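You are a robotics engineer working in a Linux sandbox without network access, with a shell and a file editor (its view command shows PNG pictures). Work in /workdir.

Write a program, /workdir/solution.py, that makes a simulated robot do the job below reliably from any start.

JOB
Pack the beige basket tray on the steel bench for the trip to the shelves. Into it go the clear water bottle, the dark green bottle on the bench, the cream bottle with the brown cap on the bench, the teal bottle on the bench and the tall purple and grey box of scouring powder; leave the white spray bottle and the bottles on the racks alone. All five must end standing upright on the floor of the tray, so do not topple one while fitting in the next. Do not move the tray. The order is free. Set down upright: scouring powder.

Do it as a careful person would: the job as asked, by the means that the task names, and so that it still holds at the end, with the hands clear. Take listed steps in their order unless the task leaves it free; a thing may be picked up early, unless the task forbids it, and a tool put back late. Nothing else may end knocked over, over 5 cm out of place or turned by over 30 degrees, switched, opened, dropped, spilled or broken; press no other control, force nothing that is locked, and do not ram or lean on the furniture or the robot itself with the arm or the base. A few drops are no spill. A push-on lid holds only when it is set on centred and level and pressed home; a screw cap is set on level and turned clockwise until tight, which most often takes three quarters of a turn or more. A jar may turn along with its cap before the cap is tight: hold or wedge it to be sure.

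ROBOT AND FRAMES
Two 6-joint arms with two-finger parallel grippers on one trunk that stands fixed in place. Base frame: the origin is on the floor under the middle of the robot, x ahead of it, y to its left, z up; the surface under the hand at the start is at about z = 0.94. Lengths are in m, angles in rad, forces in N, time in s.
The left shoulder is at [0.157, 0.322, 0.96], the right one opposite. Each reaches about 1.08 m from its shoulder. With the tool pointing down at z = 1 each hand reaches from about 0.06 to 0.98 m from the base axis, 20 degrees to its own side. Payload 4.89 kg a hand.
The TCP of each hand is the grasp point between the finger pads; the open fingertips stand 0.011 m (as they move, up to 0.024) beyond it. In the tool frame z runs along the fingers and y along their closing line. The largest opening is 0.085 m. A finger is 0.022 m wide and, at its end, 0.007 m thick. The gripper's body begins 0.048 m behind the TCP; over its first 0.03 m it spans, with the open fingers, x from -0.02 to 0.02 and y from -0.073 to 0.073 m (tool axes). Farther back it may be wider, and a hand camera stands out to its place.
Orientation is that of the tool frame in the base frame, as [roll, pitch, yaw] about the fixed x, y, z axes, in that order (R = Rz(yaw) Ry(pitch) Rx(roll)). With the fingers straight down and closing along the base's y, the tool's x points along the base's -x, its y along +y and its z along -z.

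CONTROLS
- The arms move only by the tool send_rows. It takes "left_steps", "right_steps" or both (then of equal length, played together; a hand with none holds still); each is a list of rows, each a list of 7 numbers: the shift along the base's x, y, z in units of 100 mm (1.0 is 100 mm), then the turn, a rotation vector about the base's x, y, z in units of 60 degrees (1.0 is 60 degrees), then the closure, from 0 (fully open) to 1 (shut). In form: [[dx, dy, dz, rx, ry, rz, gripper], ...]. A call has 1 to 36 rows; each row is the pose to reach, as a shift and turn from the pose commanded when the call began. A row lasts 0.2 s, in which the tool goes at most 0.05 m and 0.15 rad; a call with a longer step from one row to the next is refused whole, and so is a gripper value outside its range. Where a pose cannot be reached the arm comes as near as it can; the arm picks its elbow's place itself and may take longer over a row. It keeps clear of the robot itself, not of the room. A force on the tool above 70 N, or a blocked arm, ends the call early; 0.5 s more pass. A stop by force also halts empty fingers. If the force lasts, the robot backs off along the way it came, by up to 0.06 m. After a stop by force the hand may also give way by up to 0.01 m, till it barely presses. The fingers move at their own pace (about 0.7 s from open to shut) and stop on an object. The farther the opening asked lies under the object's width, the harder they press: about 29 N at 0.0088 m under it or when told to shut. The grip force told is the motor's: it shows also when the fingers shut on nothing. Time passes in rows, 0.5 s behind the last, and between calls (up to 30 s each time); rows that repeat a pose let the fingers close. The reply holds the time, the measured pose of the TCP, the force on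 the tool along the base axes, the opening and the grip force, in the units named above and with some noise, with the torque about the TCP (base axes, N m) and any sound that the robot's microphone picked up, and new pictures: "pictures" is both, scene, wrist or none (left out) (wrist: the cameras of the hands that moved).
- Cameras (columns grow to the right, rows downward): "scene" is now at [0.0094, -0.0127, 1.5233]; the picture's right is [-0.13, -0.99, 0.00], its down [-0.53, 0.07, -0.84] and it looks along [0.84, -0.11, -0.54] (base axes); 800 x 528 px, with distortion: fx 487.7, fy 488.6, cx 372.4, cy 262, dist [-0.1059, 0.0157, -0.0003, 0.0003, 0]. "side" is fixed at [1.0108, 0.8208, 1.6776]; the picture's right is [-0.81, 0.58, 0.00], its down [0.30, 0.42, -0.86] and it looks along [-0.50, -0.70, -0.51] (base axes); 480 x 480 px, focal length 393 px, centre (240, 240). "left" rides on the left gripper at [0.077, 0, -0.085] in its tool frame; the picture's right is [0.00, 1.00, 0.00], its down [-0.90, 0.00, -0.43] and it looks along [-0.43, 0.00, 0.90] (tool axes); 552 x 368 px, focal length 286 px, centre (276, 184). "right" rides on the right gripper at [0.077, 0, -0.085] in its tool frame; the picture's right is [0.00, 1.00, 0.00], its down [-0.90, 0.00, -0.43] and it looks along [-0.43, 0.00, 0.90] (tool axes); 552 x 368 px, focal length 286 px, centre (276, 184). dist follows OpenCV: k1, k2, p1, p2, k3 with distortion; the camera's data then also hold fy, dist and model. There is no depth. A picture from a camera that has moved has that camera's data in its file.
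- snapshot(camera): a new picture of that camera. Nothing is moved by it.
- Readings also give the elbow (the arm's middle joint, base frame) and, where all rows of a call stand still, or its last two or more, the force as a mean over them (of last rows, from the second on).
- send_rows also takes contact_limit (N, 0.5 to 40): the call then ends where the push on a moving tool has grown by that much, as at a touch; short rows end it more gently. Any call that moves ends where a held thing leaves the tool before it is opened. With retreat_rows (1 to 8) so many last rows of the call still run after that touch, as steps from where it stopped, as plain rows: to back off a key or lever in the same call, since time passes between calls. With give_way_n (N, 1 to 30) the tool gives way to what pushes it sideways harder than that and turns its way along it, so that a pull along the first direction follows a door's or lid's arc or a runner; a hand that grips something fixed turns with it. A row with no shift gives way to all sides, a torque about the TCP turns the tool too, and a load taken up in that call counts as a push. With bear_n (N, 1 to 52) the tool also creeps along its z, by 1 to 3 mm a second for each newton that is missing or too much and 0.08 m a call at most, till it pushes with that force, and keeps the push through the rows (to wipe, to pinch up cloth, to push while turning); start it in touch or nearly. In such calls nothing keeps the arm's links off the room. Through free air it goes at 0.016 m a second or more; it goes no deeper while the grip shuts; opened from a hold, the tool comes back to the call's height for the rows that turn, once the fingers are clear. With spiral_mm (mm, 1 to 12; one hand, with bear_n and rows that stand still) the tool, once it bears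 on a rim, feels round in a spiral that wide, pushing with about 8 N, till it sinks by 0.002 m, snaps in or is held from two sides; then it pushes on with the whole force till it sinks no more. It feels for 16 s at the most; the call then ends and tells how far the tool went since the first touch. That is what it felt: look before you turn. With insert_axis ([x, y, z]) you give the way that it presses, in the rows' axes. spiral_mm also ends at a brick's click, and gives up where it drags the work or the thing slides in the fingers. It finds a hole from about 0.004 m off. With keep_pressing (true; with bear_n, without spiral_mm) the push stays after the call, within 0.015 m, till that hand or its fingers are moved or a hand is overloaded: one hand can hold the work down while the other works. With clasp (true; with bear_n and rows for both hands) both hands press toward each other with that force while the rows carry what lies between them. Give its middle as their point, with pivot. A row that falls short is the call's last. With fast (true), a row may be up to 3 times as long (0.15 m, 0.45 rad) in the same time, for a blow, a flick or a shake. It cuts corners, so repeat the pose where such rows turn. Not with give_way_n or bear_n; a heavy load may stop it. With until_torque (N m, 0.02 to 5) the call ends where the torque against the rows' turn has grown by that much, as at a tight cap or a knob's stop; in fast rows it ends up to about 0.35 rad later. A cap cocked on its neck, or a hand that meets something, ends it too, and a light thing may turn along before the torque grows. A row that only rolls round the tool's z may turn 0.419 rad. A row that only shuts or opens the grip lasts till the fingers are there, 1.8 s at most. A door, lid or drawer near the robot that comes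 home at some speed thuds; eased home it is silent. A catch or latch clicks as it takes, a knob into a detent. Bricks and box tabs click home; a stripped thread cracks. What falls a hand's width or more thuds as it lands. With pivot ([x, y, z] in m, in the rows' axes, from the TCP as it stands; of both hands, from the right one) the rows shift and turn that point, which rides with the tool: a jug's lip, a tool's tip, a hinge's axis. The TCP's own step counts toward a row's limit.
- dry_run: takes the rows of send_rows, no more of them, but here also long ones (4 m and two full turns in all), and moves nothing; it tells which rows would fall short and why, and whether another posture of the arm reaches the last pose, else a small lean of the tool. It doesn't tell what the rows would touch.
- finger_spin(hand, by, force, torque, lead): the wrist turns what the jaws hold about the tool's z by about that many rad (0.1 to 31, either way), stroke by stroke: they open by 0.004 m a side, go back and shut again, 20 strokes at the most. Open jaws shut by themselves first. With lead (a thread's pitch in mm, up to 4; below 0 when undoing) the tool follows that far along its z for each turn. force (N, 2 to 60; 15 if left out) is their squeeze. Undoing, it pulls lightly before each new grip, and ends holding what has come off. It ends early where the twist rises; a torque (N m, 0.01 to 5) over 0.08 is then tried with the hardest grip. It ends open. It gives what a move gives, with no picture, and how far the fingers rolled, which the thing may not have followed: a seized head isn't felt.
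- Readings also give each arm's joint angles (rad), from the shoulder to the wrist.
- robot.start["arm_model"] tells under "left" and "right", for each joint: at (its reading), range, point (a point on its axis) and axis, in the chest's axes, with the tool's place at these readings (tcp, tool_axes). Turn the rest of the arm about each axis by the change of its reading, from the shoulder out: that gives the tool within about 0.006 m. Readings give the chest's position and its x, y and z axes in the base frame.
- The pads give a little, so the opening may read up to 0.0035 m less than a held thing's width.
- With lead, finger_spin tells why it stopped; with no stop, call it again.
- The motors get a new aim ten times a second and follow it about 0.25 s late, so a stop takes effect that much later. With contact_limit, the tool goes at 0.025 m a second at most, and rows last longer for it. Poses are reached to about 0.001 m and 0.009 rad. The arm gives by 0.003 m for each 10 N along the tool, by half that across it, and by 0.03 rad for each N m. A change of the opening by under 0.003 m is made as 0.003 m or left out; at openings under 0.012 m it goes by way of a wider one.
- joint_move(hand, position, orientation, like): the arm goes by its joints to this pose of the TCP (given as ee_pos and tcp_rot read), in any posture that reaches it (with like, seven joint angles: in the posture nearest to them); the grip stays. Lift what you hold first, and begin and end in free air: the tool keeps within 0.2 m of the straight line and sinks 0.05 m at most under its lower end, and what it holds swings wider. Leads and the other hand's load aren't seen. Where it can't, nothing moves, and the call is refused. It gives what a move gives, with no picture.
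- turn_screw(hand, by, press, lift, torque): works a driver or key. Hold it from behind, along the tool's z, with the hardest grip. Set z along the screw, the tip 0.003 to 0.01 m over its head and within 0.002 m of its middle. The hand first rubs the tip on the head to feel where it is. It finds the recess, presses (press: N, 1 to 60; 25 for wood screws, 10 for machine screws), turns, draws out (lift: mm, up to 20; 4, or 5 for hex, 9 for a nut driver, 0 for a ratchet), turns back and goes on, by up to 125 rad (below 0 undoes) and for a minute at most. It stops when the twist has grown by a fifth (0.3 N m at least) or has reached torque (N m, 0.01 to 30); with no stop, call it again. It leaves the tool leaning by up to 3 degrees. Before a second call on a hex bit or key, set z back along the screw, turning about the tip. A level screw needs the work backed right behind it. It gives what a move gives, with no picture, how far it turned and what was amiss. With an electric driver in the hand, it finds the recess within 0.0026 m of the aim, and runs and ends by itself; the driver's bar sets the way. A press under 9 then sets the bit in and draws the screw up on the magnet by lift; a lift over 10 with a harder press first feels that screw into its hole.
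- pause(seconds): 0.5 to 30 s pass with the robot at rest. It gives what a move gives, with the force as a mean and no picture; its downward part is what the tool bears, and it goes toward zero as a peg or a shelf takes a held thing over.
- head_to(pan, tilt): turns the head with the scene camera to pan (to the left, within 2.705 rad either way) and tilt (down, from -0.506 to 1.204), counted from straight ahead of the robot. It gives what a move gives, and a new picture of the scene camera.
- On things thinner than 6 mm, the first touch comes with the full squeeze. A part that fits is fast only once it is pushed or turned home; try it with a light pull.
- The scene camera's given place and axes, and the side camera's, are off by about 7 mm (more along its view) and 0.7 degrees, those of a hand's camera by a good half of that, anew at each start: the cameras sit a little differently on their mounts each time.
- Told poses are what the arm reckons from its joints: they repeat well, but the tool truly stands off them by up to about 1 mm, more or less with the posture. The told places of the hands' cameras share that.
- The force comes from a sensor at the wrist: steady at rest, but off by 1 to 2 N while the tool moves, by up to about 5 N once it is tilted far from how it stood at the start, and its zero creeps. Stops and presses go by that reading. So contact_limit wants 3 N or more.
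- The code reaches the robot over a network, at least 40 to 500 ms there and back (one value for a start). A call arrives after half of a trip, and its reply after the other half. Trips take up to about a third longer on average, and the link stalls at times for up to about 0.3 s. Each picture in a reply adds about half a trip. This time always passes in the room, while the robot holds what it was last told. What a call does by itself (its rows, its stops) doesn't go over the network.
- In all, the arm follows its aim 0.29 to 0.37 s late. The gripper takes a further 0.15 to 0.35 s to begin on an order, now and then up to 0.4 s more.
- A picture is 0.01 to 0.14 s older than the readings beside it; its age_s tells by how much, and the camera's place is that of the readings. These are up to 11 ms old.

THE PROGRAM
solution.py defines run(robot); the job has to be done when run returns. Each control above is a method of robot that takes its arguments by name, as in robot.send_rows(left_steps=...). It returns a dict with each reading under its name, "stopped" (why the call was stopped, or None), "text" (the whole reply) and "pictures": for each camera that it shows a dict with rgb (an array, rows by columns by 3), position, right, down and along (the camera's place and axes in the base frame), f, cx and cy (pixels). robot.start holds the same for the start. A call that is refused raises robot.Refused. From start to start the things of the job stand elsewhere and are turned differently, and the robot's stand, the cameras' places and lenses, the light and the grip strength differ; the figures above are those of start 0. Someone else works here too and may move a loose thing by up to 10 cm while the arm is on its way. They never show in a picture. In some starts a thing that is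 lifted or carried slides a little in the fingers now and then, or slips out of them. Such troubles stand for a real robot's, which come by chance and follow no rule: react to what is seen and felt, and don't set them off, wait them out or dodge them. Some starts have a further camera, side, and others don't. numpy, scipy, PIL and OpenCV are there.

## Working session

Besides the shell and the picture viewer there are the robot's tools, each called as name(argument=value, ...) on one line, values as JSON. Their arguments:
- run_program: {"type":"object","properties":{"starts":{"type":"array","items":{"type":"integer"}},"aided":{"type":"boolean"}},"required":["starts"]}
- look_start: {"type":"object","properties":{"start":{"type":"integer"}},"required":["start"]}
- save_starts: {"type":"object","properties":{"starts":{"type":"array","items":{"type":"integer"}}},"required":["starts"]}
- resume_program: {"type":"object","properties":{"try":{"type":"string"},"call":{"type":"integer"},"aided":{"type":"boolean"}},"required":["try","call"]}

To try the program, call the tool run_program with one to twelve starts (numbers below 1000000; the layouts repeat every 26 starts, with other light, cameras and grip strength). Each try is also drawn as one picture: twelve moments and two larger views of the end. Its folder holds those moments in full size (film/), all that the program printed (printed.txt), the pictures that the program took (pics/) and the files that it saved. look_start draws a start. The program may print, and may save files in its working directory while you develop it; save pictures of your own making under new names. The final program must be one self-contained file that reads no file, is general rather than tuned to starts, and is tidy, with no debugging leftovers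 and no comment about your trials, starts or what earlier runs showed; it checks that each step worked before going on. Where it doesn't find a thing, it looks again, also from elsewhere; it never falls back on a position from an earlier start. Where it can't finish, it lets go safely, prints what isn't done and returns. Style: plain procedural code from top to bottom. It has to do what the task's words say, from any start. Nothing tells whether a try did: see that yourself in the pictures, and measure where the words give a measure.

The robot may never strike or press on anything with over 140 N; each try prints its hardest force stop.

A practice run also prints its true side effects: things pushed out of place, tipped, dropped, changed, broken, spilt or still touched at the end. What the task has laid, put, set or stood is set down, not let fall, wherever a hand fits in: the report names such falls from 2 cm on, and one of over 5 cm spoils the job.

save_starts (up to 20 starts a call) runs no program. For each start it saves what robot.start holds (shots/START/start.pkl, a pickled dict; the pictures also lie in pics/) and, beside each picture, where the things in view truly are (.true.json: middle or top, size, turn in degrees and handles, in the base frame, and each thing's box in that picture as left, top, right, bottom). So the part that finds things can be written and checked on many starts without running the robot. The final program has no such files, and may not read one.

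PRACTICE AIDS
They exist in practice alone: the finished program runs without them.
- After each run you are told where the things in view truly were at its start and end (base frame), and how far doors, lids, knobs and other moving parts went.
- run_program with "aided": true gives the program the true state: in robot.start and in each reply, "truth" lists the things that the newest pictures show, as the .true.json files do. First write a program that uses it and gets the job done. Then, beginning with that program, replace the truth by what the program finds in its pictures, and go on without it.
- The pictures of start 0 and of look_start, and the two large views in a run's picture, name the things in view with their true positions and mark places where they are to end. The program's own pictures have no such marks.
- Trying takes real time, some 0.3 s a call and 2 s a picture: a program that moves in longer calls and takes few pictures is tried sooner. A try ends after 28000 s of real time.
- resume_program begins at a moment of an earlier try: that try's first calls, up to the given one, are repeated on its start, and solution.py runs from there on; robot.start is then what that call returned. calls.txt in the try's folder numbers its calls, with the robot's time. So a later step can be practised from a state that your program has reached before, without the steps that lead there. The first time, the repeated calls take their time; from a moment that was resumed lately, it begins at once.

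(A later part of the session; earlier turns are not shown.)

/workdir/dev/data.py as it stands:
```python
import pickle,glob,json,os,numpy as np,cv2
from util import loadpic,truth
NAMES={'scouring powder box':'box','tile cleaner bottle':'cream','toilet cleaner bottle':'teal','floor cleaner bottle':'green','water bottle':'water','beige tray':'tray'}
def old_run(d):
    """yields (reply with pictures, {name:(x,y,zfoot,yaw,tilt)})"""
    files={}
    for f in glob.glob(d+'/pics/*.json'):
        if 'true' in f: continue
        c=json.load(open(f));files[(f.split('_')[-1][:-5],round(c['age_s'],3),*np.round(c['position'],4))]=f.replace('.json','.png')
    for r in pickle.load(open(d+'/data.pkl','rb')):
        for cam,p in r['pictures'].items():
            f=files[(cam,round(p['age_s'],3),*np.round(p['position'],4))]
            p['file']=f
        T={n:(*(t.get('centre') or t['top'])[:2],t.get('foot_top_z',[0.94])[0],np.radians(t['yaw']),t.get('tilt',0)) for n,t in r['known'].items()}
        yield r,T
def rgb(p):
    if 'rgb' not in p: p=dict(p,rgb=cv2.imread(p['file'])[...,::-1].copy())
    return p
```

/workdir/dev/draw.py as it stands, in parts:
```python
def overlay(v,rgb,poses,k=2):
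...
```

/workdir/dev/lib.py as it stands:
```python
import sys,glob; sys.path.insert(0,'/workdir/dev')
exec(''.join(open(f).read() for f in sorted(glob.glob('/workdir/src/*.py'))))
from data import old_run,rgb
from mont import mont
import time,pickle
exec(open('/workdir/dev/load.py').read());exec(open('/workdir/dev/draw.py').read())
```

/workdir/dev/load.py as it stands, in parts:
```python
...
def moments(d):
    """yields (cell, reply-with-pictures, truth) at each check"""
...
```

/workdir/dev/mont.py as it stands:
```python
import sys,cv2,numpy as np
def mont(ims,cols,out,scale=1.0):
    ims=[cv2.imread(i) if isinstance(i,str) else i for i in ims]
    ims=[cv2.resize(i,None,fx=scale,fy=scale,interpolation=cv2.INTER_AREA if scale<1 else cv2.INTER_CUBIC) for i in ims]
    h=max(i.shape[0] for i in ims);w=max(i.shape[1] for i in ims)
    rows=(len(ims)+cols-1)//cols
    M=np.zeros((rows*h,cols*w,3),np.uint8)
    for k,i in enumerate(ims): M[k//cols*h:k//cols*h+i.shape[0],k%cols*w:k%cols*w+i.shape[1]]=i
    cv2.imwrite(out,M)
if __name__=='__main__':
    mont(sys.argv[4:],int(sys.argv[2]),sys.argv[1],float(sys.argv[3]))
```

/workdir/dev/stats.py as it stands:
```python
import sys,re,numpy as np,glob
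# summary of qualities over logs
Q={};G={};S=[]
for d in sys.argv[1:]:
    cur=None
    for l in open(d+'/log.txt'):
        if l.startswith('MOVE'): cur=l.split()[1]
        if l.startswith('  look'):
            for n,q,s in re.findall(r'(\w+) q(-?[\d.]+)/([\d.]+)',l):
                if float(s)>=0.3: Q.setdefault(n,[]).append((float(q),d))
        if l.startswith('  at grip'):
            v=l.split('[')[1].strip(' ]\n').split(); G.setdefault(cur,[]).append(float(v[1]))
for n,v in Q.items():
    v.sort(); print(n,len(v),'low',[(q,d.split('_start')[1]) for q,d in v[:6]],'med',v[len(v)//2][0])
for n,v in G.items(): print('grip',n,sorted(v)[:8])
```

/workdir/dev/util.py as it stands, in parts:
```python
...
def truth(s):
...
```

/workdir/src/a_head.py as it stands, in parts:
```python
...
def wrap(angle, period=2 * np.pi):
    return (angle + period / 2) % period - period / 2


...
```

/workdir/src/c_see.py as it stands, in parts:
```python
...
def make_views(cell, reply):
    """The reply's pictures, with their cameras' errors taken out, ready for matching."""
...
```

run_program(starts=[140,141,142,143,144,145], aided=true)

```text
start 140: the program ran to its end; ended at 261 s after 112 calls; force stops 0; side effects: none; picture: runs/015_start140/film.png
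truly, at the start (base frame, m): scouring powder box middle [0.915, 0.209, 1.04], turned -68.0 degrees; beige tray top [0.595, -0.043, 0.943], turned 39.0 degrees; tile cleaner bottle middle [0.936, 0.031, 1.051], turned 140.0 degrees; toilet cleaner bottle middle [0.898, -0.203, 1.051], turned 94.0 degrees; floor cleaner bottle middle [0.572, -0.324, 1.051], turned 167.0 degrees; water bottle middle [0.501, 0.251, 1.046], turned -138.0 degrees; lid middle [0.501, 0.251, 1.15], turned -138.0 degrees; bottle cap middle [0.572, -0.324, 1.156], turned 167.0 degrees; basket tray middle [0.595, -0.043, 0.978], turned 39.0 degrees
truly, at the end (base frame, m): scouring powder box middle [0.629, 0.059, 1.043], turned -144.0 degrees; beige tray top [0.595, -0.043, 0.943], turned 39.0 degrees; tile cleaner bottle middle [0.698, -0.029, 1.054], turned 165.0 degrees; toilet cleaner bottle middle [0.599, -0.072, 1.054], turned 130.0 degrees; floor cleaner bottle middle [0.551, -0.156, 1.054], turned 134.0 degrees; water bottle middle [0.48, -0.051, 1.049], turned -141.0 degrees
truly, parts that move: price checker switch turns from 8 (shut) to -8 (open) degrees: 8 at the start, 8 to 8 on the way, 8 at the end; print key slides from 0 (shut) to 3 (open) mm: -0 at the start, -0 to -0 on the way, -0 at the end; printer switch turns from 8 (shut) to -8 (open) degrees: 8 at the start, 8 to 8 on the way, 8 at the end; kitchen scale tare button slides from 0 (shut) to 2 (open) mm: -0 at the start, -0 to -0 on the way, -0 at the end; printer lid turns from 0 (shut) to 100 (open) degrees: -0 at the start, -0 to -0 on the way, -0 at the end
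All five things stand upright in the tray.
cpu 65s moves 5 slips 0 MOVED:cream

start 141: the program ran to its end; ended at 336 s after 135 calls; force stops 0; side effects: none; picture: runs/015_start141/film.png
truly, at the start (base frame, m): scouring powder box middle [0.574, 0.395, 1.04], turned -30.0 degrees; beige tray top [0.65, -0.05, 0.943], turned -90.0 degrees; tile cleaner bottle middle [0.956, 0.058, 1.051], turned -106.0 degrees; toilet cleaner bottle middle [0.842, -0.426, 1.051], turned -79.0 degrees; floor cleaner bottle middle [0.488, -0.306, 1.051], turned 139.0 degrees; water bottle middle [0.553, 0.21, 1.046], turned 43.0 degrees; bottle cap middle [0.488, -0.306, 1.156], turned 139.0 degrees; lid middle [0.553, 0.21, 1.15], turned 43.0 degrees; basket tray middle [0.65, -0.05, 0.978], turned -90.0 degrees
truly, at the end (base frame, m): scouring powder box middle [0.709, 0.041, 1.043], turned -92.0 degrees; beige tray top [0.65, -0.05, 0.943], turned -90.0 degrees; tile cleaner bottle middle [0.699, -0.06, 1.054], turned -165.0 degrees; toilet cleaner bottle middle [0.699, -0.157, 1.054], turned -1.0 degrees; floor cleaner bottle middle [0.582, -0.129, 1.054], turned 99.0 degrees; water bottle middle [0.587, 0.046, 1.049], turned 39.0 degrees
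truly, parts that move: price checker switch turns from 8 (shut) to -8 (open) degrees: 8 at the start, 8 to 8 on the way, 8 at the end; print key slides from 0 (shut) to 3 (open) mm: -0 at the start, -0 to -0 on the way, -0 at the end; printer switch turns from 8 (shut) to -8 (open) degrees: 8 at the start, 8 to 8 on the way, 8 at the end; top drawer unit drawer slides from 0 (shut) to 465 (open) mm: 0 at the start, 0 to 0 on the way, 0 at the end
All five things stand upright in the tray.
cpu 81s moves 7 slips 2 FOUND:cream FOUND:box

start 142: the program ran to its end; ended at 252 s after 106 calls; force stops 0; side effects: none; picture: runs/015_start142/film.png
truly, at the start (base frame, m): scouring powder box middle [0.905, 0.403, 1.04], turned 7.0 degrees; beige tray top [0.619, -0.144, 0.943], turned 135.0 degrees; tile cleaner bottle middle [0.935, 0.117, 1.051], turned 123.0 degrees; toilet cleaner bottle middle [0.749, -0.5, 1.051], turned 20.0 degrees; floor cleaner bottle middle [0.467, -0.475, 1.051], turned 22.0 degrees; water bottle middle [0.586, 0.398, 1.046], turned 116.0 degrees; bottle cap middle [0.467, -0.475, 1.156], turned 22.0 degrees; lid middle [0.586, 0.398, 1.15], turned 116.0 degrees; basket tray middle [0.619, -0.144, 0.978], turned 135.0 degrees; bottle cap middle [0.749, -0.5, 1.156], turned 20.0 degrees
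truly, at the end (base frame, m): scouring powder box middle [0.624, -0.064, 1.043], turned -43.0 degrees; beige tray top [0.619, -0.144, 0.943], turned 135.0 degrees; tile cleaner bottle middle [0.719, -0.15, 1.054], turned 148.0 degrees; toilet cleaner bottle middle [0.658, -0.251, 1.054], turned 48.0 degrees; floor cleaner bottle middle [0.58, -0.191, 1.054], turned 53.0 degrees; water bottle middle [0.501, -0.121, 1.049], turned 112.0 degrees; bottle cap middle [0.58, -0.191, 1.159], turned 53.0 degrees; bottle cap middle [0.658, -0.251, 1.159], turned 48.0 degrees
truly, parts that move: price checker switch turns from 8 (shut) to -8 (open) degrees: 8 at the start, 8 to 8 on the way, 8 at the end; kitchen scale tare button slides from 0 (shut) to 2 (open) mm: -0 at the start, -0 to -0 on the way, -0 at the end; print key slides from 0 (shut) to 3 (open) mm: -0 at the start, -0 to -0 on the way, -0 at the end; top drawer unit drawer slides from 0 (shut) to 465 (open) mm: 0 at the start, 0 to 0 on the way, 0 at the end
All five things stand upright in the tray.
cpu 61s moves 5 slips 0

start 143: the program ran to its end; ended at 239 s after 106 calls; force stops 0; side effects: none; picture: runs/015_start143/film.png
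truly, at the start (base frame, m): scouring powder box middle [0.694, 0.266, 1.04], turned -13.0 degrees; beige tray top [0.506, -0.008, 0.943], turned -175.0 degrees; tile cleaner bottle middle [0.884, 0.106, 1.051], turned -129.0 degrees; toilet cleaner bottle middle [0.861, -0.31, 1.051], turned -12.0 degrees; floor cleaner bottle middle [0.479, -0.273, 1.051], turned -68.0 degrees; water bottle middle [0.501, 0.248, 1.046], turned -91.0 degrees; lid middle [0.501, 0.248, 1.15], turned -91.0 degrees; bottle cap middle [0.479, -0.273, 1.156], turned -68.0 degrees; basket tray middle [0.506, -0.008, 0.978], turned -175.0 degrees; bottle cap middle [0.884, 0.106, 1.156], turned -129.0 degrees
truly, at the end (base frame, m): scouring powder box middle [0.521, 0.047, 1.043], turned -18.0 degrees; beige tray top [0.506, -0.008, 0.943], turned -175.0 degrees; tile cleaner bottle middle [0.61, -0.019, 1.054], turned -86.0 degrees; toilet cleaner bottle middle [0.514, -0.075, 1.054], turned -29.0 degrees; floor cleaner bottle middle [0.404, -0.075, 1.054], turned -83.0 degrees; water bottle middle [0.401, 0.053, 1.049], turned -95.0 degrees
truly, parts that move: price checker switch turns from 8 (shut) to -8 (open) degrees: 8 at the start, 8 to 8 on the way, 8 at the end; print key slides from 0 (shut) to 3 (open) mm: -0 at the start, -0 to -0 on the way, -0 at the end; printer switch turns from 8 (shut) to -8 (open) degrees: 8 at the start, 8 to 8 on the way, 8 at the end; top drawer unit drawer slides from 0 (shut) to 465 (open) mm: 0 at the start, 0 to 0 on the way, 0 at the end; kitchen scale tare button slides from 0 (shut) to 2 (open) mm: -0 at the start, -0 to -0 on the way, -0 at the end; printer lid turns from 0 (shut) to 100 (open) degrees: -0 at the start, -0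 to -0 on the way, -0 at the end
All five things stand upright in the tray.
cpu 60s moves 5 slips 0

start 144: the program ran to its end; ended at 250 s after 106 calls; force stops 0; side effects: none; picture: runs/015_start144/film.png
truly, at the start (base frame, m): scouring powder box middle [0.756, 0.476, 1.04], turned -166.0 degrees; beige tray top [0.607, -0.007, 0.943], turned 62.0 degrees; tile cleaner bottle middle [0.928, 0.12, 1.051], turned 11.0 degrees; toilet cleaner bottle middle [0.772, -0.474, 1.051], turned -3.0 degrees; floor cleaner bottle middle [0.632, -0.428, 1.051], turned 80.0 degrees; water bottle middle [0.595, 0.299, 1.046], turned 2.0 degrees; lid middle [0.595, 0.299, 1.15], turned 2.0 degrees; bottle cap middle [0.632, -0.428, 1.156], turned 80.0 degrees; basket tray middle [0.607, -0.007, 0.978], turned 62.0 degrees; bottle cap middle [0.772, -0.474, 1.156], turned -3.0 degrees; bottle cap middle [0.928, 0.12, 1.156], turned 11.0 degrees
truly, at the end (base frame, m): scouring powder box middle [0.655, 0.071, 1.043], turned 153.0 degrees; beige tray top [0.607, -0.007, 0.943], turned 62.0 degrees; tile cleaner bottle middle [0.677, -0.033, 1.054], turned 53.0 degrees; toilet cleaner bottle middle [0.615, -0.122, 1.054], turned -60.0 degrees; floor cleaner bottle middle [0.501, -0.077, 1.054], turned 147.0 degrees; water bottle middle [0.541, 0.017, 1.049], turned -24.0 degrees
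truly, parts that move: price checker switch turns from 8 (shut) to -8 (open) degrees: 8 at the start, 8 to 8 on the way, 8 at the end; print key slides from 0 (shut) to 3 (open) mm: -0 at the start, -0 to -0 on the way, -0 at the end; printer switch turns from 8 (shut) to -8 (open) degrees: 8 at the start, 8 to 8 on the way, 8 at the end; kitchen scale tare button slides from 0 (shut) to 2 (open) mm: -0 at the start, -0 to -0 on the way, -0 at the end; top drawer unit drawer slides from 0 (shut) to 465 (open) mm: 0 at the start, 0 to 0 on the way, 0 at the end
All five things stand upright in the tray.
cpu 69s moves 5 slips 0

start 145: the program ran to its end; ended at 234 s after 106 calls; force stops 0; side effects: none; picture: runs/015_start145/film.png
truly, at the start (base frame, m): scouring powder box middle [0.782, 0.41, 1.04], turned 75.0 degrees; beige tray top [0.541, 0.135, 0.943], turned 100.0 degrees; tile cleaner bottle middle [0.848, 0.043, 1.051], turned -37.0 degrees; toilet cleaner bottle middle [0.674, -0.293, 1.051], turned -74.0 degrees; floor cleaner bottle middle [0.425, -0.349, 1.051], turned -30.0 degrees; water bottle middle [0.489, 0.482, 1.046], turned -148.0 degrees; lid middle [0.489, 0.482, 1.15], turned -148.0 degrees; bottle cap middle [0.425, -0.349, 1.156], turned -30.0 degrees; bottle cap middle [0.674, -0.293, 1.156], turned -74.0 degrees; basket tray middle [0.541, 0.135, 0.978], turned 100.0 degrees; bottle cap middle [0.848, 0.043, 1.156], turned -37.0 degrees
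truly, at the end (base frame, m): scouring powder box middle [0.585, 0.238, 1.043], turned 7.0 degrees; beige tray top [0.541, 0.135, 0.943], turned 100.0 degrees; tile cleaner bottle middle [0.592, 0.131, 1.054], turned -6.0 degrees; toilet cleaner bottle middle [0.487, 0.049, 1.054], turned -78.0 degrees; floor cleaner bottle middle [0.613, 0.038, 1.054], turned 10.0 degrees; water bottle middle [0.46, 0.22, 1.049], turned -151.0 degrees; lid middle [0.46, 0.22, 1.153], turned -151.0 degrees
truly, parts that move: price checker switch turns from 8 (shut) to -8 (open) degrees: 8 at the start, 8 to 8 on the way, 8 at the end; print key slides from 0 (shut) to 3 (open) mm: -0 at the start, -0 to -0 on the way, -0 at the end; printer switch turns from 8 (shut) to -8 (open) degrees: 8 at the start, 8 to 8 on the way, 8 at the end; printer lid turns from 0 (shut) to 100 (open) degrees: -0 at the start, -0 to -0 on the way, -0 at the end; kitchen scale tare button slides from 0 (shut) to 2 (open) mm: -0 at the start, -0 to -0 on the way, -0 at the end; top drawer unit drawer slides from 0 (shut) to 465 (open) mm: 0 at the start, 0 to 0 on the way, 0 at the end
All five things stand upright in the tray.
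cpu 56s moves 5 slips 0
```

```bash
cd /workdir && python3 dev/stats.py runs/015_* | head -7; grep -h shown runs/015_*/log.txt | awk '{print $2,$3,$4,$5}' | sort -k1,1 -k4,4n | awk '{c[$1]++; if(c[$1]<=4) print}'; echo; grep -h shown runs/015_*/log.txt | awk '{print $2,$3,$4,$5}' | sort -k1,1 -k2,2 | awk '{c[$1]++; if(c[$1]<=4) print}'; head -60 runs/015_start140/log.txt
```

```text
tray 133 low [(0.53, '144'), (0.64, '143'), (0.67, '145'), (0.68, '145'), (0.7, '141'), (0.74, '144')] med 0.8
cream 119 low [(0.24, '140'), (0.46, '140'), (0.48, '140'), (0.48, '145'), (0.49, '140'), (0.51, '144')] med 0.63
box 110 low [(0.22, '144'), (0.45, '144'), (0.54, '140'), (0.68, '143'), (0.68, '145'), (0.69, '140')] med 0.77
teal 116 low [(0.64, '141'), (0.64, '141'), (0.66, '143'), (0.67, '143'), (0.67, '143'), (0.68, '140')] med 0.77
green 114 low [(0.53, '143'), (0.54, '143'), (0.56, '141'), (0.56, '143'), (0.59, '145'), (0.59, '145')] med 0.76
water 101 low [(0.46, '144'), (0.49, '143'), (0.58, '142'), (0.63, '143'), (0.66, '144'), (0.66, '144')] med 0.75
box q0.27/0.38 top 0.02
box q0.32/0.40 top 0.02
box q0.27/0.43 top 0.03
box q0.29/0.40 top 0.03
cream q0.63/1.00 top 0.76
cream q0.63/1.00 top 0.76
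cream q0.69/0.81 top 0.76
cream q0.75/0.69 top 0.81
green q0.82/1.00 top 0.85
green q0.70/1.00 top 0.86
green q0.79/1.00 top 0.87
green q0.76/1.00 top 0.88
teal q0.51/1.00 top 0.78
teal q0.92/1.00 top 0.96
teal q0.84/1.00 top 0.97
teal q0.85/1.00 top 0.97
tray q0.87/1.00 top 0.93
tray q0.85/1.00 top 0.94
tray q0.89/1.00 top 0.95
tray q0.85/1.00 top 0.96
water q0.81/1.00 top 0.94
water q0.74/1.00 top 0.96
water q0.78/1.00 top 0.96
water q0.81/1.00 top 0.96

box q0.27/0.38 top 0.02
box q0.27/0.43 top 0.03
box q0.29/0.40 top 0.03
box q0.30/0.40 top 0.04
cream q0.49/0.97 top 0.84
cream q0.63/1.00 top 0.76
cream q0.63/1.00 top 0.76
cream q0.69/0.81 top 0.76
green q0.70/1.00 top 0.86
green q0.73/1.00 top 0.93
green q0.76/1.00 top 0.88
green q0.76/1.00 top 0.91
teal q0.51/1.00 top 0.78
teal q0.84/1.00 top 0.97
teal q0.85/1.00 top 0.97
teal q0.86/1.00 top 0.98
tray q0.85/1.00 top 0.94
tray q0.85/1.00 top 0.96
tray q0.86/1.00 top 0.97
tray q0.87/1.00 top 0.93
water q0.74/1.00 top 0.96
water q0.78/1.00 top 0.96
water q0.78/1.00 top 0.97
water q0.80/1.00 top 0.97
    t=3.5 left n=14 [0.4  0.5  1.42] [ 0  0  0 -3  4] w=0.0851 F=[-0.2, -0.9, 0.0] 
    t=6.5 right n=11 [ 0.4  -0.5   1.42] [0 0 0 1 2] w=0.0851 F=[-0.2, 1.3, -0.1] 
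    shown tray q0.92/1.00 top 0.96
    shown cream q0.89/1.00 top 0.94
    shown box q0.94/1.00 top 0.98
    shown teal q0.91/1.00 top 0.97
    shown green q0.88/1.00 top 0.91
    shown water q0.91/1.00 top 0.97
errors {'scene': [-0.5, -2.9, 0.1, 1.9, -3.7, -7.3], 'left': [1.3, 2.0, 10.3, -6.2, 1.5, -3.5], 'right': [2.4, 1.0, -3.8, 0.5, 4.4, 7.3]}
  look ['scene', 'left', 'right'] tray q0.83/1.00 cream q0.69/1.00 box q0.78/1.00 teal q0.77/1.00 green q0.77/1.00 water q0.73/1.00
   err tray 3,0,-0 | cream 1,-2,-5 | box 3,-3,1 | teal 1,-3,-1 | green 1,-1,1 | water 2,-0,0
MOVE cream left c3.3 [ 0.931  0.032  1.162 -0.42   0.9  ] [ 0.707 -0.029 -0.253  0.     0.     0.003] 0.9
    t=36.8 left n=19 [0.88  0.054 1.24 ] [ 0  0  0  2 -5] w=0.0851 F=[0.0, -2.0, -0.2] 
  look ['left', 'scene'] tray q0.86/1.00 cream q0.73/1.00 box q0.54/0.71 teal q0.82/1.00 green q0.79/1.00 water q0.67/0.34
    shown cream q0.83/1.00 top 0.95
   refit cream [ 5. -0. 89.  0.  0.  0.]
   err tray 3,0,-0 | cream 6,-3,0 | box 3,-3,1 | teal 1,-3,-1 | green 1,-1,1 | water 2,-0,0
    t=40.5 left n=3 [0.885 0.054 1.241] [ 0  0  0  1 -3] w=0.0851 F=[0.4, -2.3, -0.5] 
    t=45.7 left n=22 [0.935 0.031 1.162] [0 0 0 0 8] w=0.0851 F=[0.2, -2.1, -0.3] 
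    shown cream q0.84/0.45 top 0.90
    t=48.4 left n=0 [0.935 0.031 1.162]  w=0.0319 F=[-0.2, -2.2, -0.2] 
    t=51.8 left n=13 [0.936 0.031 1.266] [ 1  0 -1  1  1] w=0.0319 F=[0.9, -1.9, -6.2] 
  look ['left', 'scene'] tray q0.86/1.00 box q0.73/1.00 teal q0.72/1.00 green q0.79/1.00 water q0.00/0.00
   err tray 3,0,-0 | cream 6,-4,0 | box 3,-3,1 | teal 1,-3,-1 | green 1,-1,1 | water 2,-0,0
    t=56.9 left n=15 [ 0.7   -0.03   1.267] [ 0  0  0 -3 -4] w=0.0319 F=[1.8, -2.9, -6.0] 
  look ['left', 'scene'] tray q0.86/0.97 box q0.74/0.92 teal q0.75/1.00 green q0.75/1.00 water q0.71/1.00
   err tray 3,0,-0 | cream 8,1,1 | box 3,-3,1 | teal 1,-3,-1 | green 1,-1,1 | water 2,-0,0
    t=63.9 left n=25 [ 0.699 -0.03   1.166] [ 0  0 11 -1 -3] w=0.0319 F=[1.4, -2.3, -3.0] STOP stopped in row 24 (left hand): the force on the tool changed by as much as 
  handled cream True
    t=65.8 left n=0 [ 0.699 -0.03   1.166]  w=0.0608 F=[0.9, -2.3, 0.6] 
    t=68.6 left n=10 [ 0.645 -0.031  1.244] [0 0 0 0 0] w=0.0608 F=[1.2, -1.8, -0.7] 
    t=73.1 left n=18 [0.4  0.5  1.42] [0 0 0 1 5] w=0.0851 F=[0.9, -0.7, 0.1] 
  look ['scene', 'left', 'right'] tray q0.84/0.92 cream q0.53/1.00 box q0.79/1.00 teal q0.76/1.00 green q0.75/1.00 water q0.72/1.00
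   err tray 3,0,-0 | cream 9,-0,1 | box 3,-3,1 | teal 1,-3,-1 | green 1,-1,1 | water 2,-0,0
MOVE box left c5.6 [0.915 0.204 1.123 0.401 0.6  ] [0.628 0.06  0.61  0.    0.    0.003] 0.6
    t=82.4 left n=18 [0.879 0.189 1.216] [ 0  0  0  3 -1] w=0.0851 F=[0.9, -1.4, 0.4] 
  look ['left', 'scene'] tray q0.85/0.92 cream q0.57/1.00 box q0.81/1.00 teal q0.71/1.00 green q0.80/1.00 water q0.52/0.23
    shown box q0.88/1.00 top 0.94
   refit box [ -3.   2. -40.   0.   0.   0.]
   err tray 3,0,-0 | cream 9,-0,1 | box 0,-1,-1 | teal 1,-3,-1 | green 1,-1,1 | water 2,-0,0
    t=86.2 left n=3 [0.874 0.193 1.216] [ 0  0  0 -2  0] w=0.0851 F=[1.7, -1.2, -0.1] 
    t=91.7 left n=23 [0.912 0.207 1.123] [ 0  0  0 -2  0] w=0.0851 F=[0.6, -1.2, 0.3] 
    shown box q0.93/0.78 top 0.77
    t=94.1 left n=0 [0.911 0.207 1.123]  w=0.0752 F=[1.0, -0.6, 0.8] 
    t=97.5 left n=13 [0.912 0.207 1.228] [ 0  0  0 -1  4] w=0.0752 F=[1.4, -1.4, -7.6] 
  look ['left', 'scene'] tray q0.85/0.92 cream q0.58/1.00 teal q0.72/1.00 green q0.79/1.00 water q0.39/0.20
   err tray 3,0,-0 | cream 9,-0,1 | box -2,-1,-0 | teal 1,-3,-1 | green 1,-1,1 | water 2,-0,0
    t=104.7 left n=23 [0.626 0.063 1.228] [ 0  0  0  2 -1] w=0.0752 F=[-0.1, -0.8, -7.8] 
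  look ['left', 'scene'] tray q0.77/0.84 cream q0.52/1.00 teal q0.74/1.00 green q0.73/1.00 water q0.76/1.00
   err tray 3,0,-0 | cream 9,-0,1 | box 0,1,-1 | teal 1,-3,-1 | green 1,-1,1 | water 2,-0,0
    t=112.1 left n=25 [0.626 0.063 1.126] [ 0  0 10  1 -3] w=0.0752 F=[0.4, -0.4, -6.2] STOP stopped in row 24 (left hand): the force on the tool changed by as much as 
  handled box True
    t=114.0 left n=0 [0.626 0.063 1.126]  w=0.0851 F=[-0.6, -0.5, -0.6] 
    t=117.0 left n=11 [0.603 0.095 1.219] [0 0 0 0 0] w=0.0851 F=[0.1, -0.9, -0.1] 
    t=120.9 left n=15 [0.4  0.5  1.42] [ 0  0  0 -5  5] w=0.0851 F=[1.1, -0.9, -0.2] 
  look ['scene', 'left', 'right'] tray q0.85/0.74 cream q0.48/1.00 box q0.71/1.00 teal q0.76/1.00 green q0.76/1.00 water q0.73/1.00
   err tray 3,0,-0 | cream 9,-0,1 | box -1,1,-1 | teal 1,-3,-1 | green 1,-1,1 | water 2,-0,0
MOVE teal right c2.1 [ 0.894 -0.207  1.164  0.25   0.6  ] [ 0.621 -0.094  2.52   0.     0.     0.003] 0.6
    t=130.7 right n=17 [ 0.856 -0.217  1.256] [ 0  0  0  2 -1] w=0.0851 F=[-0.8, 1.9, -0.4] 
  look ['right', 'scene'] tray q0.87/0.74 cream q0.53/1.00 box q0.71/1.00 teal q0.81/1.00 green q0.82/0.73 water q0.77/1.00
```

```bash
cd /workdir && grep -n -B12 -A8 "MOVED" runs/015_start140/log.txt | cut -c1-170; echo ======; grep -n -B8 -A12 "box q0.22" runs/015_start144/log.txt | cut -c1-170
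```

```text
68-    t=145.4 right n=13 [ 0.894 -0.204  1.268] [ 1  1 -1  0  1] w=0.0315 F=[-0.7, 2.4, -6.0] 
69-  look ['right', 'scene'] tray q0.87/0.74 cream q0.53/1.00 box q0.71/1.00 green q0.69/0.22 water q0.77/1.00
70-   err tray 3,0,-0 | cream 9,-0,1 | box -1,1,-1 | teal -0,-0,1 | green 1,-1,1 | water 2,-0,0
71-    t=151.0 right n=18 [ 0.619 -0.099  1.269] [ 0 -1  0  1 -4] w=0.0315 F=[-0.1, 0.5, -5.4] 
72-  look ['right', 'scene'] tray q0.86/0.68 cream q0.24/1.00 box q0.73/1.00 green q0.78/1.00 water q0.74/1.00
73-   locate cream False [ 0.699 -0.029  0.407  0.     0.     0.   ] 39
74-    shown cream q0.49/0.97 top 0.84
75-   locate cream False [0.434 0.028 2.452 0.    0.    0.   ] -33
76-   locate cream False [0.553 0.069 2.175 0.    0.    0.   ] -90
77-   locate cream True [0.47  0.031 3.961 0.647 2.794 0.   ] -3
78-   locate cream True [0.479 0.036 4.044 0.673 3.128 0.   ] 3
79-   locate cream True [ 0.721 -0.045  3.752  0.246  2.392  0.   ] 41
80:   MOVED cream [ 0.699 -0.029  0.407  0.     0.     0.   ]
81-   err tray 3,0,-0 | cream 1,-0,38 | box -1,1,-1 | teal -0,1,0 | green 1,-1,1 | water 2,-0,0
82-    t=158.5 right n=3 [ 0.618 -0.098  1.269] [ 0  1  0 -1 -4] w=0.0315 F=[-0.6, 0.7, -5.8] 
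83-  look ['right', 'scene'] tray q0.86/0.67 cream q0.49/0.97 box q0.73/1.00 green q0.77/1.00 water q0.73/1.00
84-   err tray 3,0,-0 | cream 1,-0,38 | box -1,1,-1 | teal 1,0,0 | green 1,-1,1 | water 2,-0,0
85-    t=161.7 right n=5 [ 0.597 -0.077  1.269] [ 1 -1  0  4  2] w=0.0315 F=[-0.1, 1.0, -5.8] 
86-  look ['right', 'scene'] tray q0.86/0.67 cream q0.61/0.57 box q0.69/1.00 green q0.75/1.00 water q0.67/1.00
87-   err tray 3,0,-0 | cream 1,-0,38 | box -1,1,-1 | teal -1,1,-0 | green 1,-1,1 | water 2,-0,0
88-    t=168.8 right n=25 [ 0.596 -0.076  1.168] [ 0  1 11 -5  2] w=0.0315 F=[-0.7, 1.6, -2.9] STOP stopped in row 24 (right hand): the force on the tool changed by as mu
======
18-    t=41.0 left n=3 [0.88  0.136 1.252] [0 0 0 1 3] w=0.0852 F=[1.4, 2.3, 1.3] 
19-    t=46.1 left n=22 [0.923 0.122 1.163] [ 0  0  0  0 -7] w=0.0852 F=[1.8, 2.0, 1.3] 
20-    shown cream q0.75/0.69 top 0.81
21-    t=48.8 left n=0 [0.923 0.122 1.163]  w=0.032 F=[1.5, 1.5, 1.7] 
22-    t=52.0 left n=13 [0.923 0.122 1.268] [0 1 0 2 0] w=0.032 F=[1.1, 1.7, -4.8] 
23-  look ['left', 'scene'] tray q0.80/1.00 box q0.00/0.00 teal q0.78/0.48 green q0.76/1.00 water q0.00/0.00
24-   err tray -0,-2,0 | cream -0,-0,-0 | box -4,-0,-0 | teal 1,0,2 | green 1,-0,0 | water -2,-0,0
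25-    t=57.1 left n=17 [ 0.675 -0.034  1.268] [-1  0  0 -3  5] w=0.032 F=[1.2, 2.5, -4.6] 
26:  look ['left', 'scene'] tray q0.81/0.97 box q0.22/0.38 teal q0.77/0.49 green q0.69/1.00 water q0.72/0.66
27-   locate box False [0.78  0.532 0.311 0.    0.    0.   ] 15
28-    shown box q0.29/0.40 top 0.03
29-   locate box False [ 0.76   0.485 -1.462  0.     0.     0.   ] 16
30-    shown box q0.27/0.43 top 0.03
31-   locate box False [0.781 0.535 0.296 0.    0.    0.   ] 15
32-    shown box q0.30/0.40 top 0.04
33-   locate box True [0.755 0.471 3.652 0.267 4.318 0.   ] 16
34-    shown box q0.27/0.38 top 0.02
35-   locate box True [0.775 0.506 4.15  0.281 3.941 0.   ] 17
36-    shown box q0.32/0.40 top 0.02
37-   locate box True [ 0.75   0.479 -0.168  0.473  0.319  0.   ] 16
38-    shown box q0.36/0.31 top 0.06
```

```bash
cd /workdir && cat dev/show.py dev/load.py dev/draw.py dev/util.py | head -90; ls runs/015_start140/ runs/015_start140/pics | head -70
```

```text
exec(open('dev/lib.py').read())
# usage: dir  index...   draws the moments with the believed poses
d=sys.argv[1];M=list(moments(d));ims=[]
if len(sys.argv)==2:
    for k,(cell,reply,T) in enumerate(M): print(k,list(reply['pictures']),{n:(round(p[3],2),T[n].get('tilt'),T[n]['centre']) for n,p in cell.poses.items() if p[3]})
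    sys.exit()
for k in sys.argv[2:]:
    cell,reply,T=M[int(k.split(':')[0])]
    for v in make_views(cell,reply):
        if ':' in k and v.camera[0] not in k.split(':')[1]: continue
        ims.append(cv2.resize(overlay(v,reply['pictures'][v.camera]['rgb'],cell.poses),(600,400),interpolation=cv2.INTER_AREA))
mont(ims,2,'dev/m.png')
import pickle,glob,json
def fake_reply():
    r={}
    for h in SIDE:
        p=park_pose(h);r[h+'_ee_pos']=p[:3];r[h+'_tcp_rot']=Rotation.from_matrix(tool_axes(p)).as_euler('xyz');r[h+'_width']=0.085
    return r
def moments(d):
    """yields (cell, reply-with-pictures, truth) at each check"""
    files={}
    for f in sorted(glob.glob(d+'/pics/*.json')):
        if 'true' in f: continue
        c=json.load(open(f));files.setdefault((f.split('_')[-1][:-5],round(c['age_s'],3),*np.round(c['position'],4)),[]).append(f.replace('.json','.png'))
    pics={};state=None
    for r in pickle.load(open(d+'/data.pkl','rb')):
        if 'cell' in r:
            cell=SimpleNamespace(**r['cell']);cell.failures=[];cell.lost=set();cell.placed=set();cell.dropped=set()
            cell.reply=state or fake_reply()
            if pics: last=pics
            yield cell,{**cell.reply,'pictures':{c:rgb(p) for c,p in last.items()}},r['known'];pics={}
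        else:
            if r.get('state'): state=r['state'];pics={} if r.get('first') else pics
            for cam,p in r['pictures'].items():
                p['file']=files[(cam,round(p['age_s'],3),*np.round(p['position'],4))].pop(0);pics[cam]=p
def true_pose(n,t):
    c=(t.get('centre') or t['top']);return np.array([c[0],c[1],np.radians(t['yaw']),0,0,0])
def overlay(v,rgb,poses,k=2):
    im=cv2.resize(rgb[...,::-1],None,fx=k,fy=k,interpolation=cv2.INTER_CUBIC)
    for n,p in poses.items():
        P=thing_points(n,p);ok=(P-v.position)@v.axes[2]>0.03
        uv=np.c_[project(v,P)]
        for m in set(FINE[n].material):
            if list(MATERIALS)[m] in('print','card'):continue
            sel=ok&(FINE[n].material==m)
            if sel.sum()>3: cv2.polylines(im,[cv2.convexHull(np.int32(np.round((uv[sel]+.5)*k-.5)))],True,(0,0,255),1)
    return im
import json,cv2,numpy as np,glob,os
def loadpic(f):
    c=json.load(open(f.replace('.png','.json')))
    c={k:(np.array(v) if isinstance(v,list) else v) for k,v in c.items()}
    c['rgb']=cv2.imread(f)[...,::-1].copy()
    return c
def proj(c,P):
    d=np.asarray(P)-c['position']; z=d@c['along']; x=d@c['right']/z; y=d@c['down']/z
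    if 'dist' in c:
        k1,k2,p1,p2,k3=c['dist']; r=x*x+y*y; g=1+k1*r+k2*r*r+k3*r**3
        x,y=x*g+2*p1*x*y+p2*(r+2*x*x),y*g+p1*(r+2*y*y)+2*p2*x*y
    return np.stack([c['cx']+c['f']*x,c['cy']+c.get('fy',c['f'])*y],-1)
def truth(s):
    T={}
    for k in (s%26,s%26+26):
        for f in glob.glob(f'/workdir/shots/{k}/pics/*.true.json'):
            for t in json.load(open(f))['things']:
                n={'scouring powder box':'box','tile cleaner bottle':'cream','toilet cleaner bottle':'teal','floor cleaner bottle':'green','water bottle':'water','basket tray':'tray','beige tray':'tray'}.get(t['name'])
                if n: T[n]=np.array([*(t.get('centre') or t['top'])[:2],np.radians(t['yaw'])])
    return T
runs/015_start140/:
calls.txt
data.pkl
film
film.png
log.txt
pics
printed.txt
solution.py

runs/015_start140/pics:
000_left.json
000_left.png
000_right.json
000_right.png
000_scene.json
000_scene.png
000_side.json
000_side.png
004_scene.json
004_scene.png
005_scene.json
005_scene.png
006_left.json
006_left.png
007_right.json
007_right.png
010_left.json
010_left.png
011_scene.json
011_scene.png
015_left.json
015_left.png
019_left.json
019_left.png
020_scene.json
020_scene.png
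022_left.json
022_left.png
023_scene.json
023_scene.png
030_scene.json
030_scene.png
031_left.json
031_left.png
032_right.json
032_right.png
035_left.json
035_left.png
036_scene.json
036_scene.png
040_left.json
040_left.png
044_left.json
044_left.png
045_scene.json
045_scene.png
048_left.json
048_left.png
049_scene.json
049_scene.png
056_scene.json
056_scene.png
057_left.json
057_left.png
058_right.json
058_right.png
061_right.json
061_right.png
062_scene.json
```

```bash
cd /workdir && export OMP_NUM_THREADS=1 OPENBLAS_NUM_THREADS=1 && cat > dev/t_one.py <<'E'
exec(open('dev/lib.py').read())
M=list(moments('runs/015_start140'))
for k,(cell,reply,T) in enumerate(M):
    if abs(wrap(cell.poses['cream'][2]-0.407))<0.01: break
print(k)
ims=[]
for kk,src in ((k,k-1),(k,k),(1,1)):
    cell,reply,T=M[kk]
    for v in make_views(cell,reply):
        ims.append(cv2.resize(overlay(v,reply['pictures'][v.camera]['rgb'],{'cream':M[src][0].poses['cream']}),(750,500),interpolation=cv2.INTER_AREA))
mont(ims,2,'dev/m.png')
E
python3 dev/t_one.py
```

```text
11
```

View /workdir/dev/m.png

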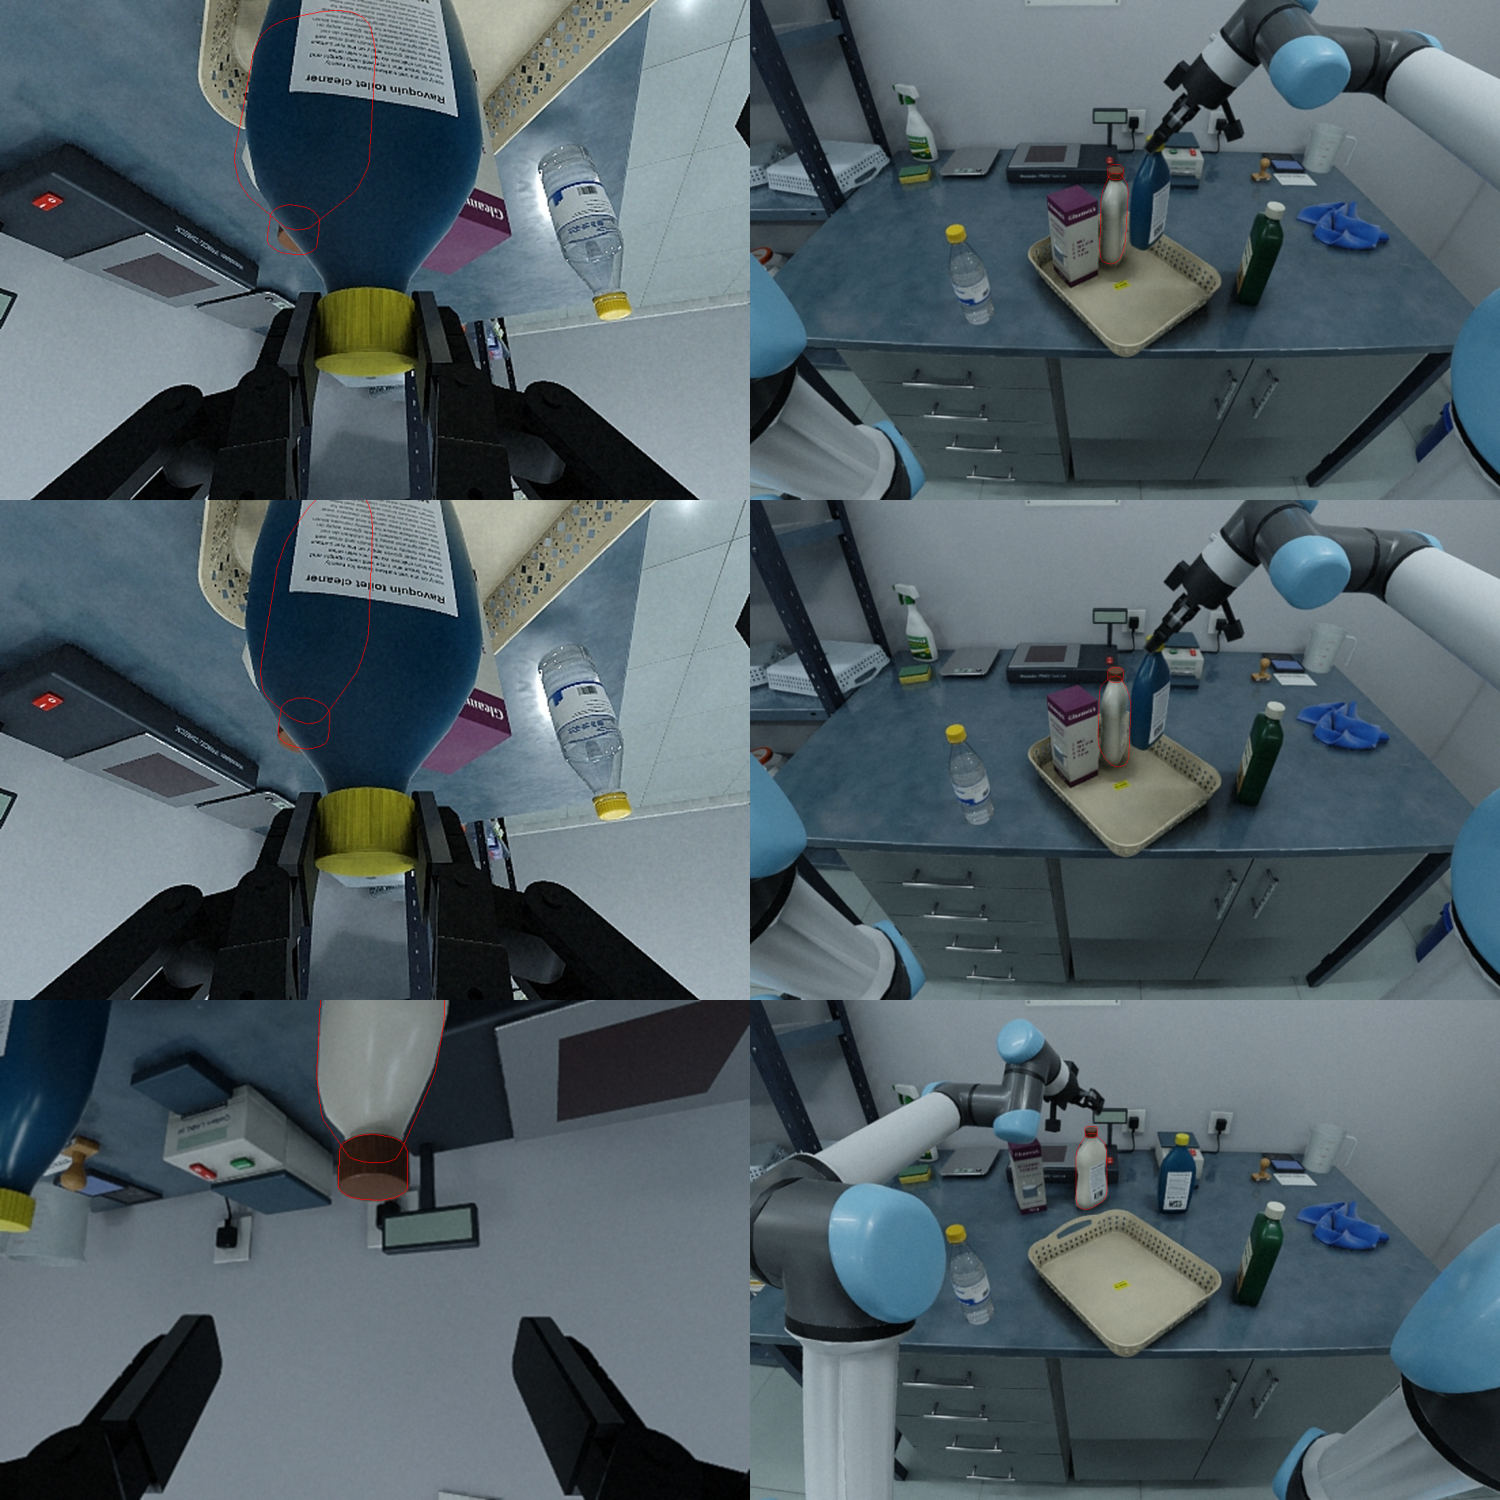

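```bash
cd /workdir && export OMP_NUM_THREADS=1 OPENBLAS_NUM_THREADS=1 && cat > dev/t_moved.py <<'E'
import sys,glob,pickle,numpy as np
sys.path.insert(0,'dev')
from util import truth
from types import SimpleNamespace
n_runs=0
for d in sorted(glob.glob('runs/*')):
    try: D=pickle.load(open(d+'/data.pkl','rb'))
    except Exception as e: continue
    s=int(d.split('start')[1]);T=truth(s);n_runs+=1
    touched=set();last={n:T[n][:2] for n in T}
    for r in D:
        if 'cell' in r and r['cell'].get('held'): touched.add(r['cell']['held'])
        for n,t in r.get('known',{}).items():
            c=np.array((t.get('centre') or t['top'])[:2])
            if n not in touched and np.linalg.norm(c-last[n])>0.012: print(d,n,last[n],c,t.get('tilt'));touched.add(n)
print(n_runs)
E
python3 dev/t_moved.py | tail -70
```

```text
runs/009_start8 teal [ 0.689 -0.464] [ 0.53  -0.076] 0
runs/009_start8 green [ 0.444 -0.37 ] [ 0.429 -0.089] 0
runs/009_start8 water [0.546 0.217] [0.564 0.044] 1
runs/009_start9 cream [ 0.868 -0.226] [ 0.637 -0.178] 0
runs/009_start9 box [0.727 0.283] [0.705 0.223] 0
runs/009_start9 teal [ 0.568 -0.601] [ 0.532 -0.247] 0
runs/009_start9 green [ 0.539 -0.492] [ 0.645 -0.271] 0
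runs/009_start9 water [0.407 0.19 ] [ 0.489 -0.117] 0
runs/010_start107 cream [ 0.876 -0.189] [ 0.709 -0.053] 0
runs/010_start107 box [0.573 0.295] [ 0.592 -0.008] 0
runs/010_start107 teal [ 0.902 -0.422] [ 0.711 -0.154] 0
runs/010_start107 green [ 0.726 -0.321] [ 0.582 -0.143] 0
runs/010_start107 water [0.462 0.218] [0.722 0.049] 0
runs/010_start108 cream [ 0.94 -0.22] [ 0.699 -0.063] 0
runs/010_start108 box [0.805 0.245] [0.713 0.043] 0
runs/010_start108 teal [ 0.759 -0.509] [ 0.702 -0.155] 0
runs/010_start108 green [ 0.63  -0.529] [ 0.578 -0.134] 1
runs/010_start108 water [0.69  0.193] [0.582 0.049] 0
runs/010_start109 cream [ 0.929 -0.06 ] [0.629 0.072] 0
runs/010_start109 box [0.902 0.24 ] [0.624 0.171] 0
runs/010_start109 teal [ 0.918 -0.381] [ 0.65 -0.02] 0
runs/010_start109 green [ 0.595 -0.448] [ 0.526 -0.019] 0
runs/010_start109 water [0.607 0.398] [0.492 0.155] 1
runs/010_start110 cream [0.986 0.116] [0.823 0.025] 0
runs/010_start110 box [0.574 0.355] [0.732 0.085] 1
runs/010_start110 teal [ 0.886 -0.277] [ 0.811 -0.099] 1
runs/010_start110 green [ 0.555 -0.475] [ 0.693 -0.115] 0
runs/010_start110 water [0.529 0.11 ] [ 0.683 -0.02 ] 0
runs/010_start114 cream [0.936 0.031] [ 0.703 -0.031] 0
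runs/010_start114 box [0.915 0.209] [0.63  0.058] 0
runs/010_start114 teal [ 0.898 -0.203] [ 0.618 -0.096] 0
runs/010_start114 green [ 0.572 -0.324] [ 0.547 -0.154] 1
runs/010_start114 water [0.501 0.251] [ 0.492 -0.047] 1
runs/010_start115 cream [0.956 0.058] [ 0.699 -0.057] 0
runs/010_start115 box [0.574 0.395] [0.592 0.006] 0
runs/010_start115 teal [ 0.842 -0.426] [ 0.7   -0.157] 0
runs/010_start115 green [ 0.488 -0.306] [ 0.578 -0.13 ] 1
runs/010_start115 water [0.553 0.21 ] [0.72  0.048] 0
runs/010_start116 cream [0.935 0.117] [ 0.728 -0.149] 1
runs/010_start116 box [0.905 0.403] [ 0.63  -0.063] 0
runs/010_start116 teal [ 0.749 -0.5  ] [ 0.663 -0.249] 1
runs/010_start116 green [ 0.467 -0.475] [ 0.581 -0.19 ] 1
runs/010_start116 water [0.586 0.398] [ 0.506 -0.119] 0
runs/010_start117 cream [0.884 0.106] [ 0.613 -0.02 ] 1
runs/010_start117 box [0.694 0.266] [0.522 0.046] 0
runs/010_start117 teal [ 0.861 -0.31 ] [ 0.513 -0.074] 1
runs/010_start117 green [ 0.479 -0.273] [ 0.406 -0.076] 1
runs/010_start117 water [0.501 0.248] [0.402 0.05 ] 0
runs/010_start118 cream [0.928 0.12 ] [ 0.679 -0.03 ] 0
runs/010_start118 box [0.756 0.476] [0.656 0.074] 0
runs/010_start118 teal [ 0.772 -0.474] [ 0.614 -0.12 ] 0
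runs/010_start118 green [ 0.632 -0.428] [ 0.502 -0.073] 0
runs/010_start118 water [0.595 0.299] [0.541 0.022] 1
runs/010_start119 cream [0.848 0.043] [0.591 0.127] 0
runs/010_start119 box [0.782 0.41 ] [0.584 0.235] 0
runs/010_start119 teal [ 0.674 -0.293] [0.481 0.047] 1
runs/010_start119 green [ 0.425 -0.349] [0.609 0.036] 0
runs/010_start119 water [0.489 0.482] [0.461 0.217] 0
runs/010_start120 cream [ 0.796 -0.025] [ 0.606 -0.017] 1
runs/010_start120 box [0.844 0.432] [0.406 0.018] 0
runs/010_start120 teal [ 0.775 -0.203] [ 0.552 -0.116] 0
runs/010_start120 green [ 0.607 -0.284] [ 0.405 -0.112] 1
runs/010_start120 water [0.627 0.489] [0.514 0.021] 1
runs/010_start121 cream [ 0.932 -0.113] [ 0.641 -0.13 ] 0
runs/010_start121 box [0.952 0.285] [0.801 0.151] 0
runs/010_start121 teal [ 0.908 -0.344] [ 0.727 -0.037] 1
runs/010_start121 green [ 0.492 -0.5  ] [ 0.52  -0.106] 0
runs/010_start121 water [0.572 0.487] [0.524 0.02 ] 0
runs/011_start135 green [ 0.595 -0.448] [ 0.465 -0.361] 91
47
```

```bash
cd /workdir && export OMP_NUM_THREADS=1 OPENBLAS_NUM_THREADS=1 && sed -i "s/>0.012: print(d,n,last\[n\],c,t.get('tilt'));touched.add(n)/>0.012: (np.linalg.norm(c-last[n])<0.115 or n=='tray') and print(d,n,last[n],c,t.get('tilt'),t.get('centre'));touched.add(n)/" dev/t_moved.py && python3 dev/t_moved.py | tail -30
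```

```text
runs/007_start59 cream [0.897 0.034] [ 0.858 -0.044] 6 [0.858, -0.044, 1.285]
runs/007_start59 teal [ 0.733 -0.392] [ 0.69  -0.373] 1 [0.69, -0.373, 1.29]
runs/007_start59 green [ 0.595 -0.286] [ 0.548 -0.286] 0 [0.548, -0.286, 1.291]
runs/007_start7 cream [0.897 0.034] [ 0.856 -0.051] 0 [0.856, -0.051, 1.29]
runs/007_start7 teal [ 0.733 -0.392] [ 0.69  -0.373] 0 [0.69, -0.373, 1.29]
runs/007_start7 box [0.78  0.183] [0.739 0.198] 0 [0.739, 0.198, 1.269]
runs/007_start7 green [ 0.595 -0.286] [ 0.594 -0.271] 65 [0.594, -0.271, 1.006]
runs/007_start7 water [0.47  0.316] [0.426 0.327] 0 [0.426, 0.327, 1.285]
runs/007_start8 cream [0.884 0.012] [ 0.825 -0.019] 0 [0.825, -0.019, 1.269]
runs/007_start8 teal [ 0.689 -0.464] [ 0.643 -0.458] 1 [0.643, -0.458, 1.291]
runs/007_start8 box [0.531 0.333] [0.487 0.339] 0 [0.487, 0.339, 1.27]
runs/007_start8 green [ 0.444 -0.37 ] [ 0.417 -0.331] 0 [0.417, -0.331, 1.291]
runs/007_start8 water [0.546 0.217] [0.503 0.235] 0 [0.503, 0.235, 1.286]
runs/007_start9 cream [ 0.868 -0.226] [ 0.813 -0.241] 1 [0.813, -0.241, 1.291]
runs/007_start9 teal [ 0.568 -0.601] [ 0.534 -0.634] 0 [0.534, -0.634, 1.29]
runs/007_start9 green [ 0.539 -0.492] [ 0.499 -0.51 ] 0 [0.499, -0.51, 1.29]
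runs/007_start9 water [0.407 0.19 ] [0.368 0.216] 0 [0.368, 0.216, 1.286]
runs/009_start9 box [0.727 0.283] [0.705 0.223] 0 [0.705, 0.223, 1.04]
47
```

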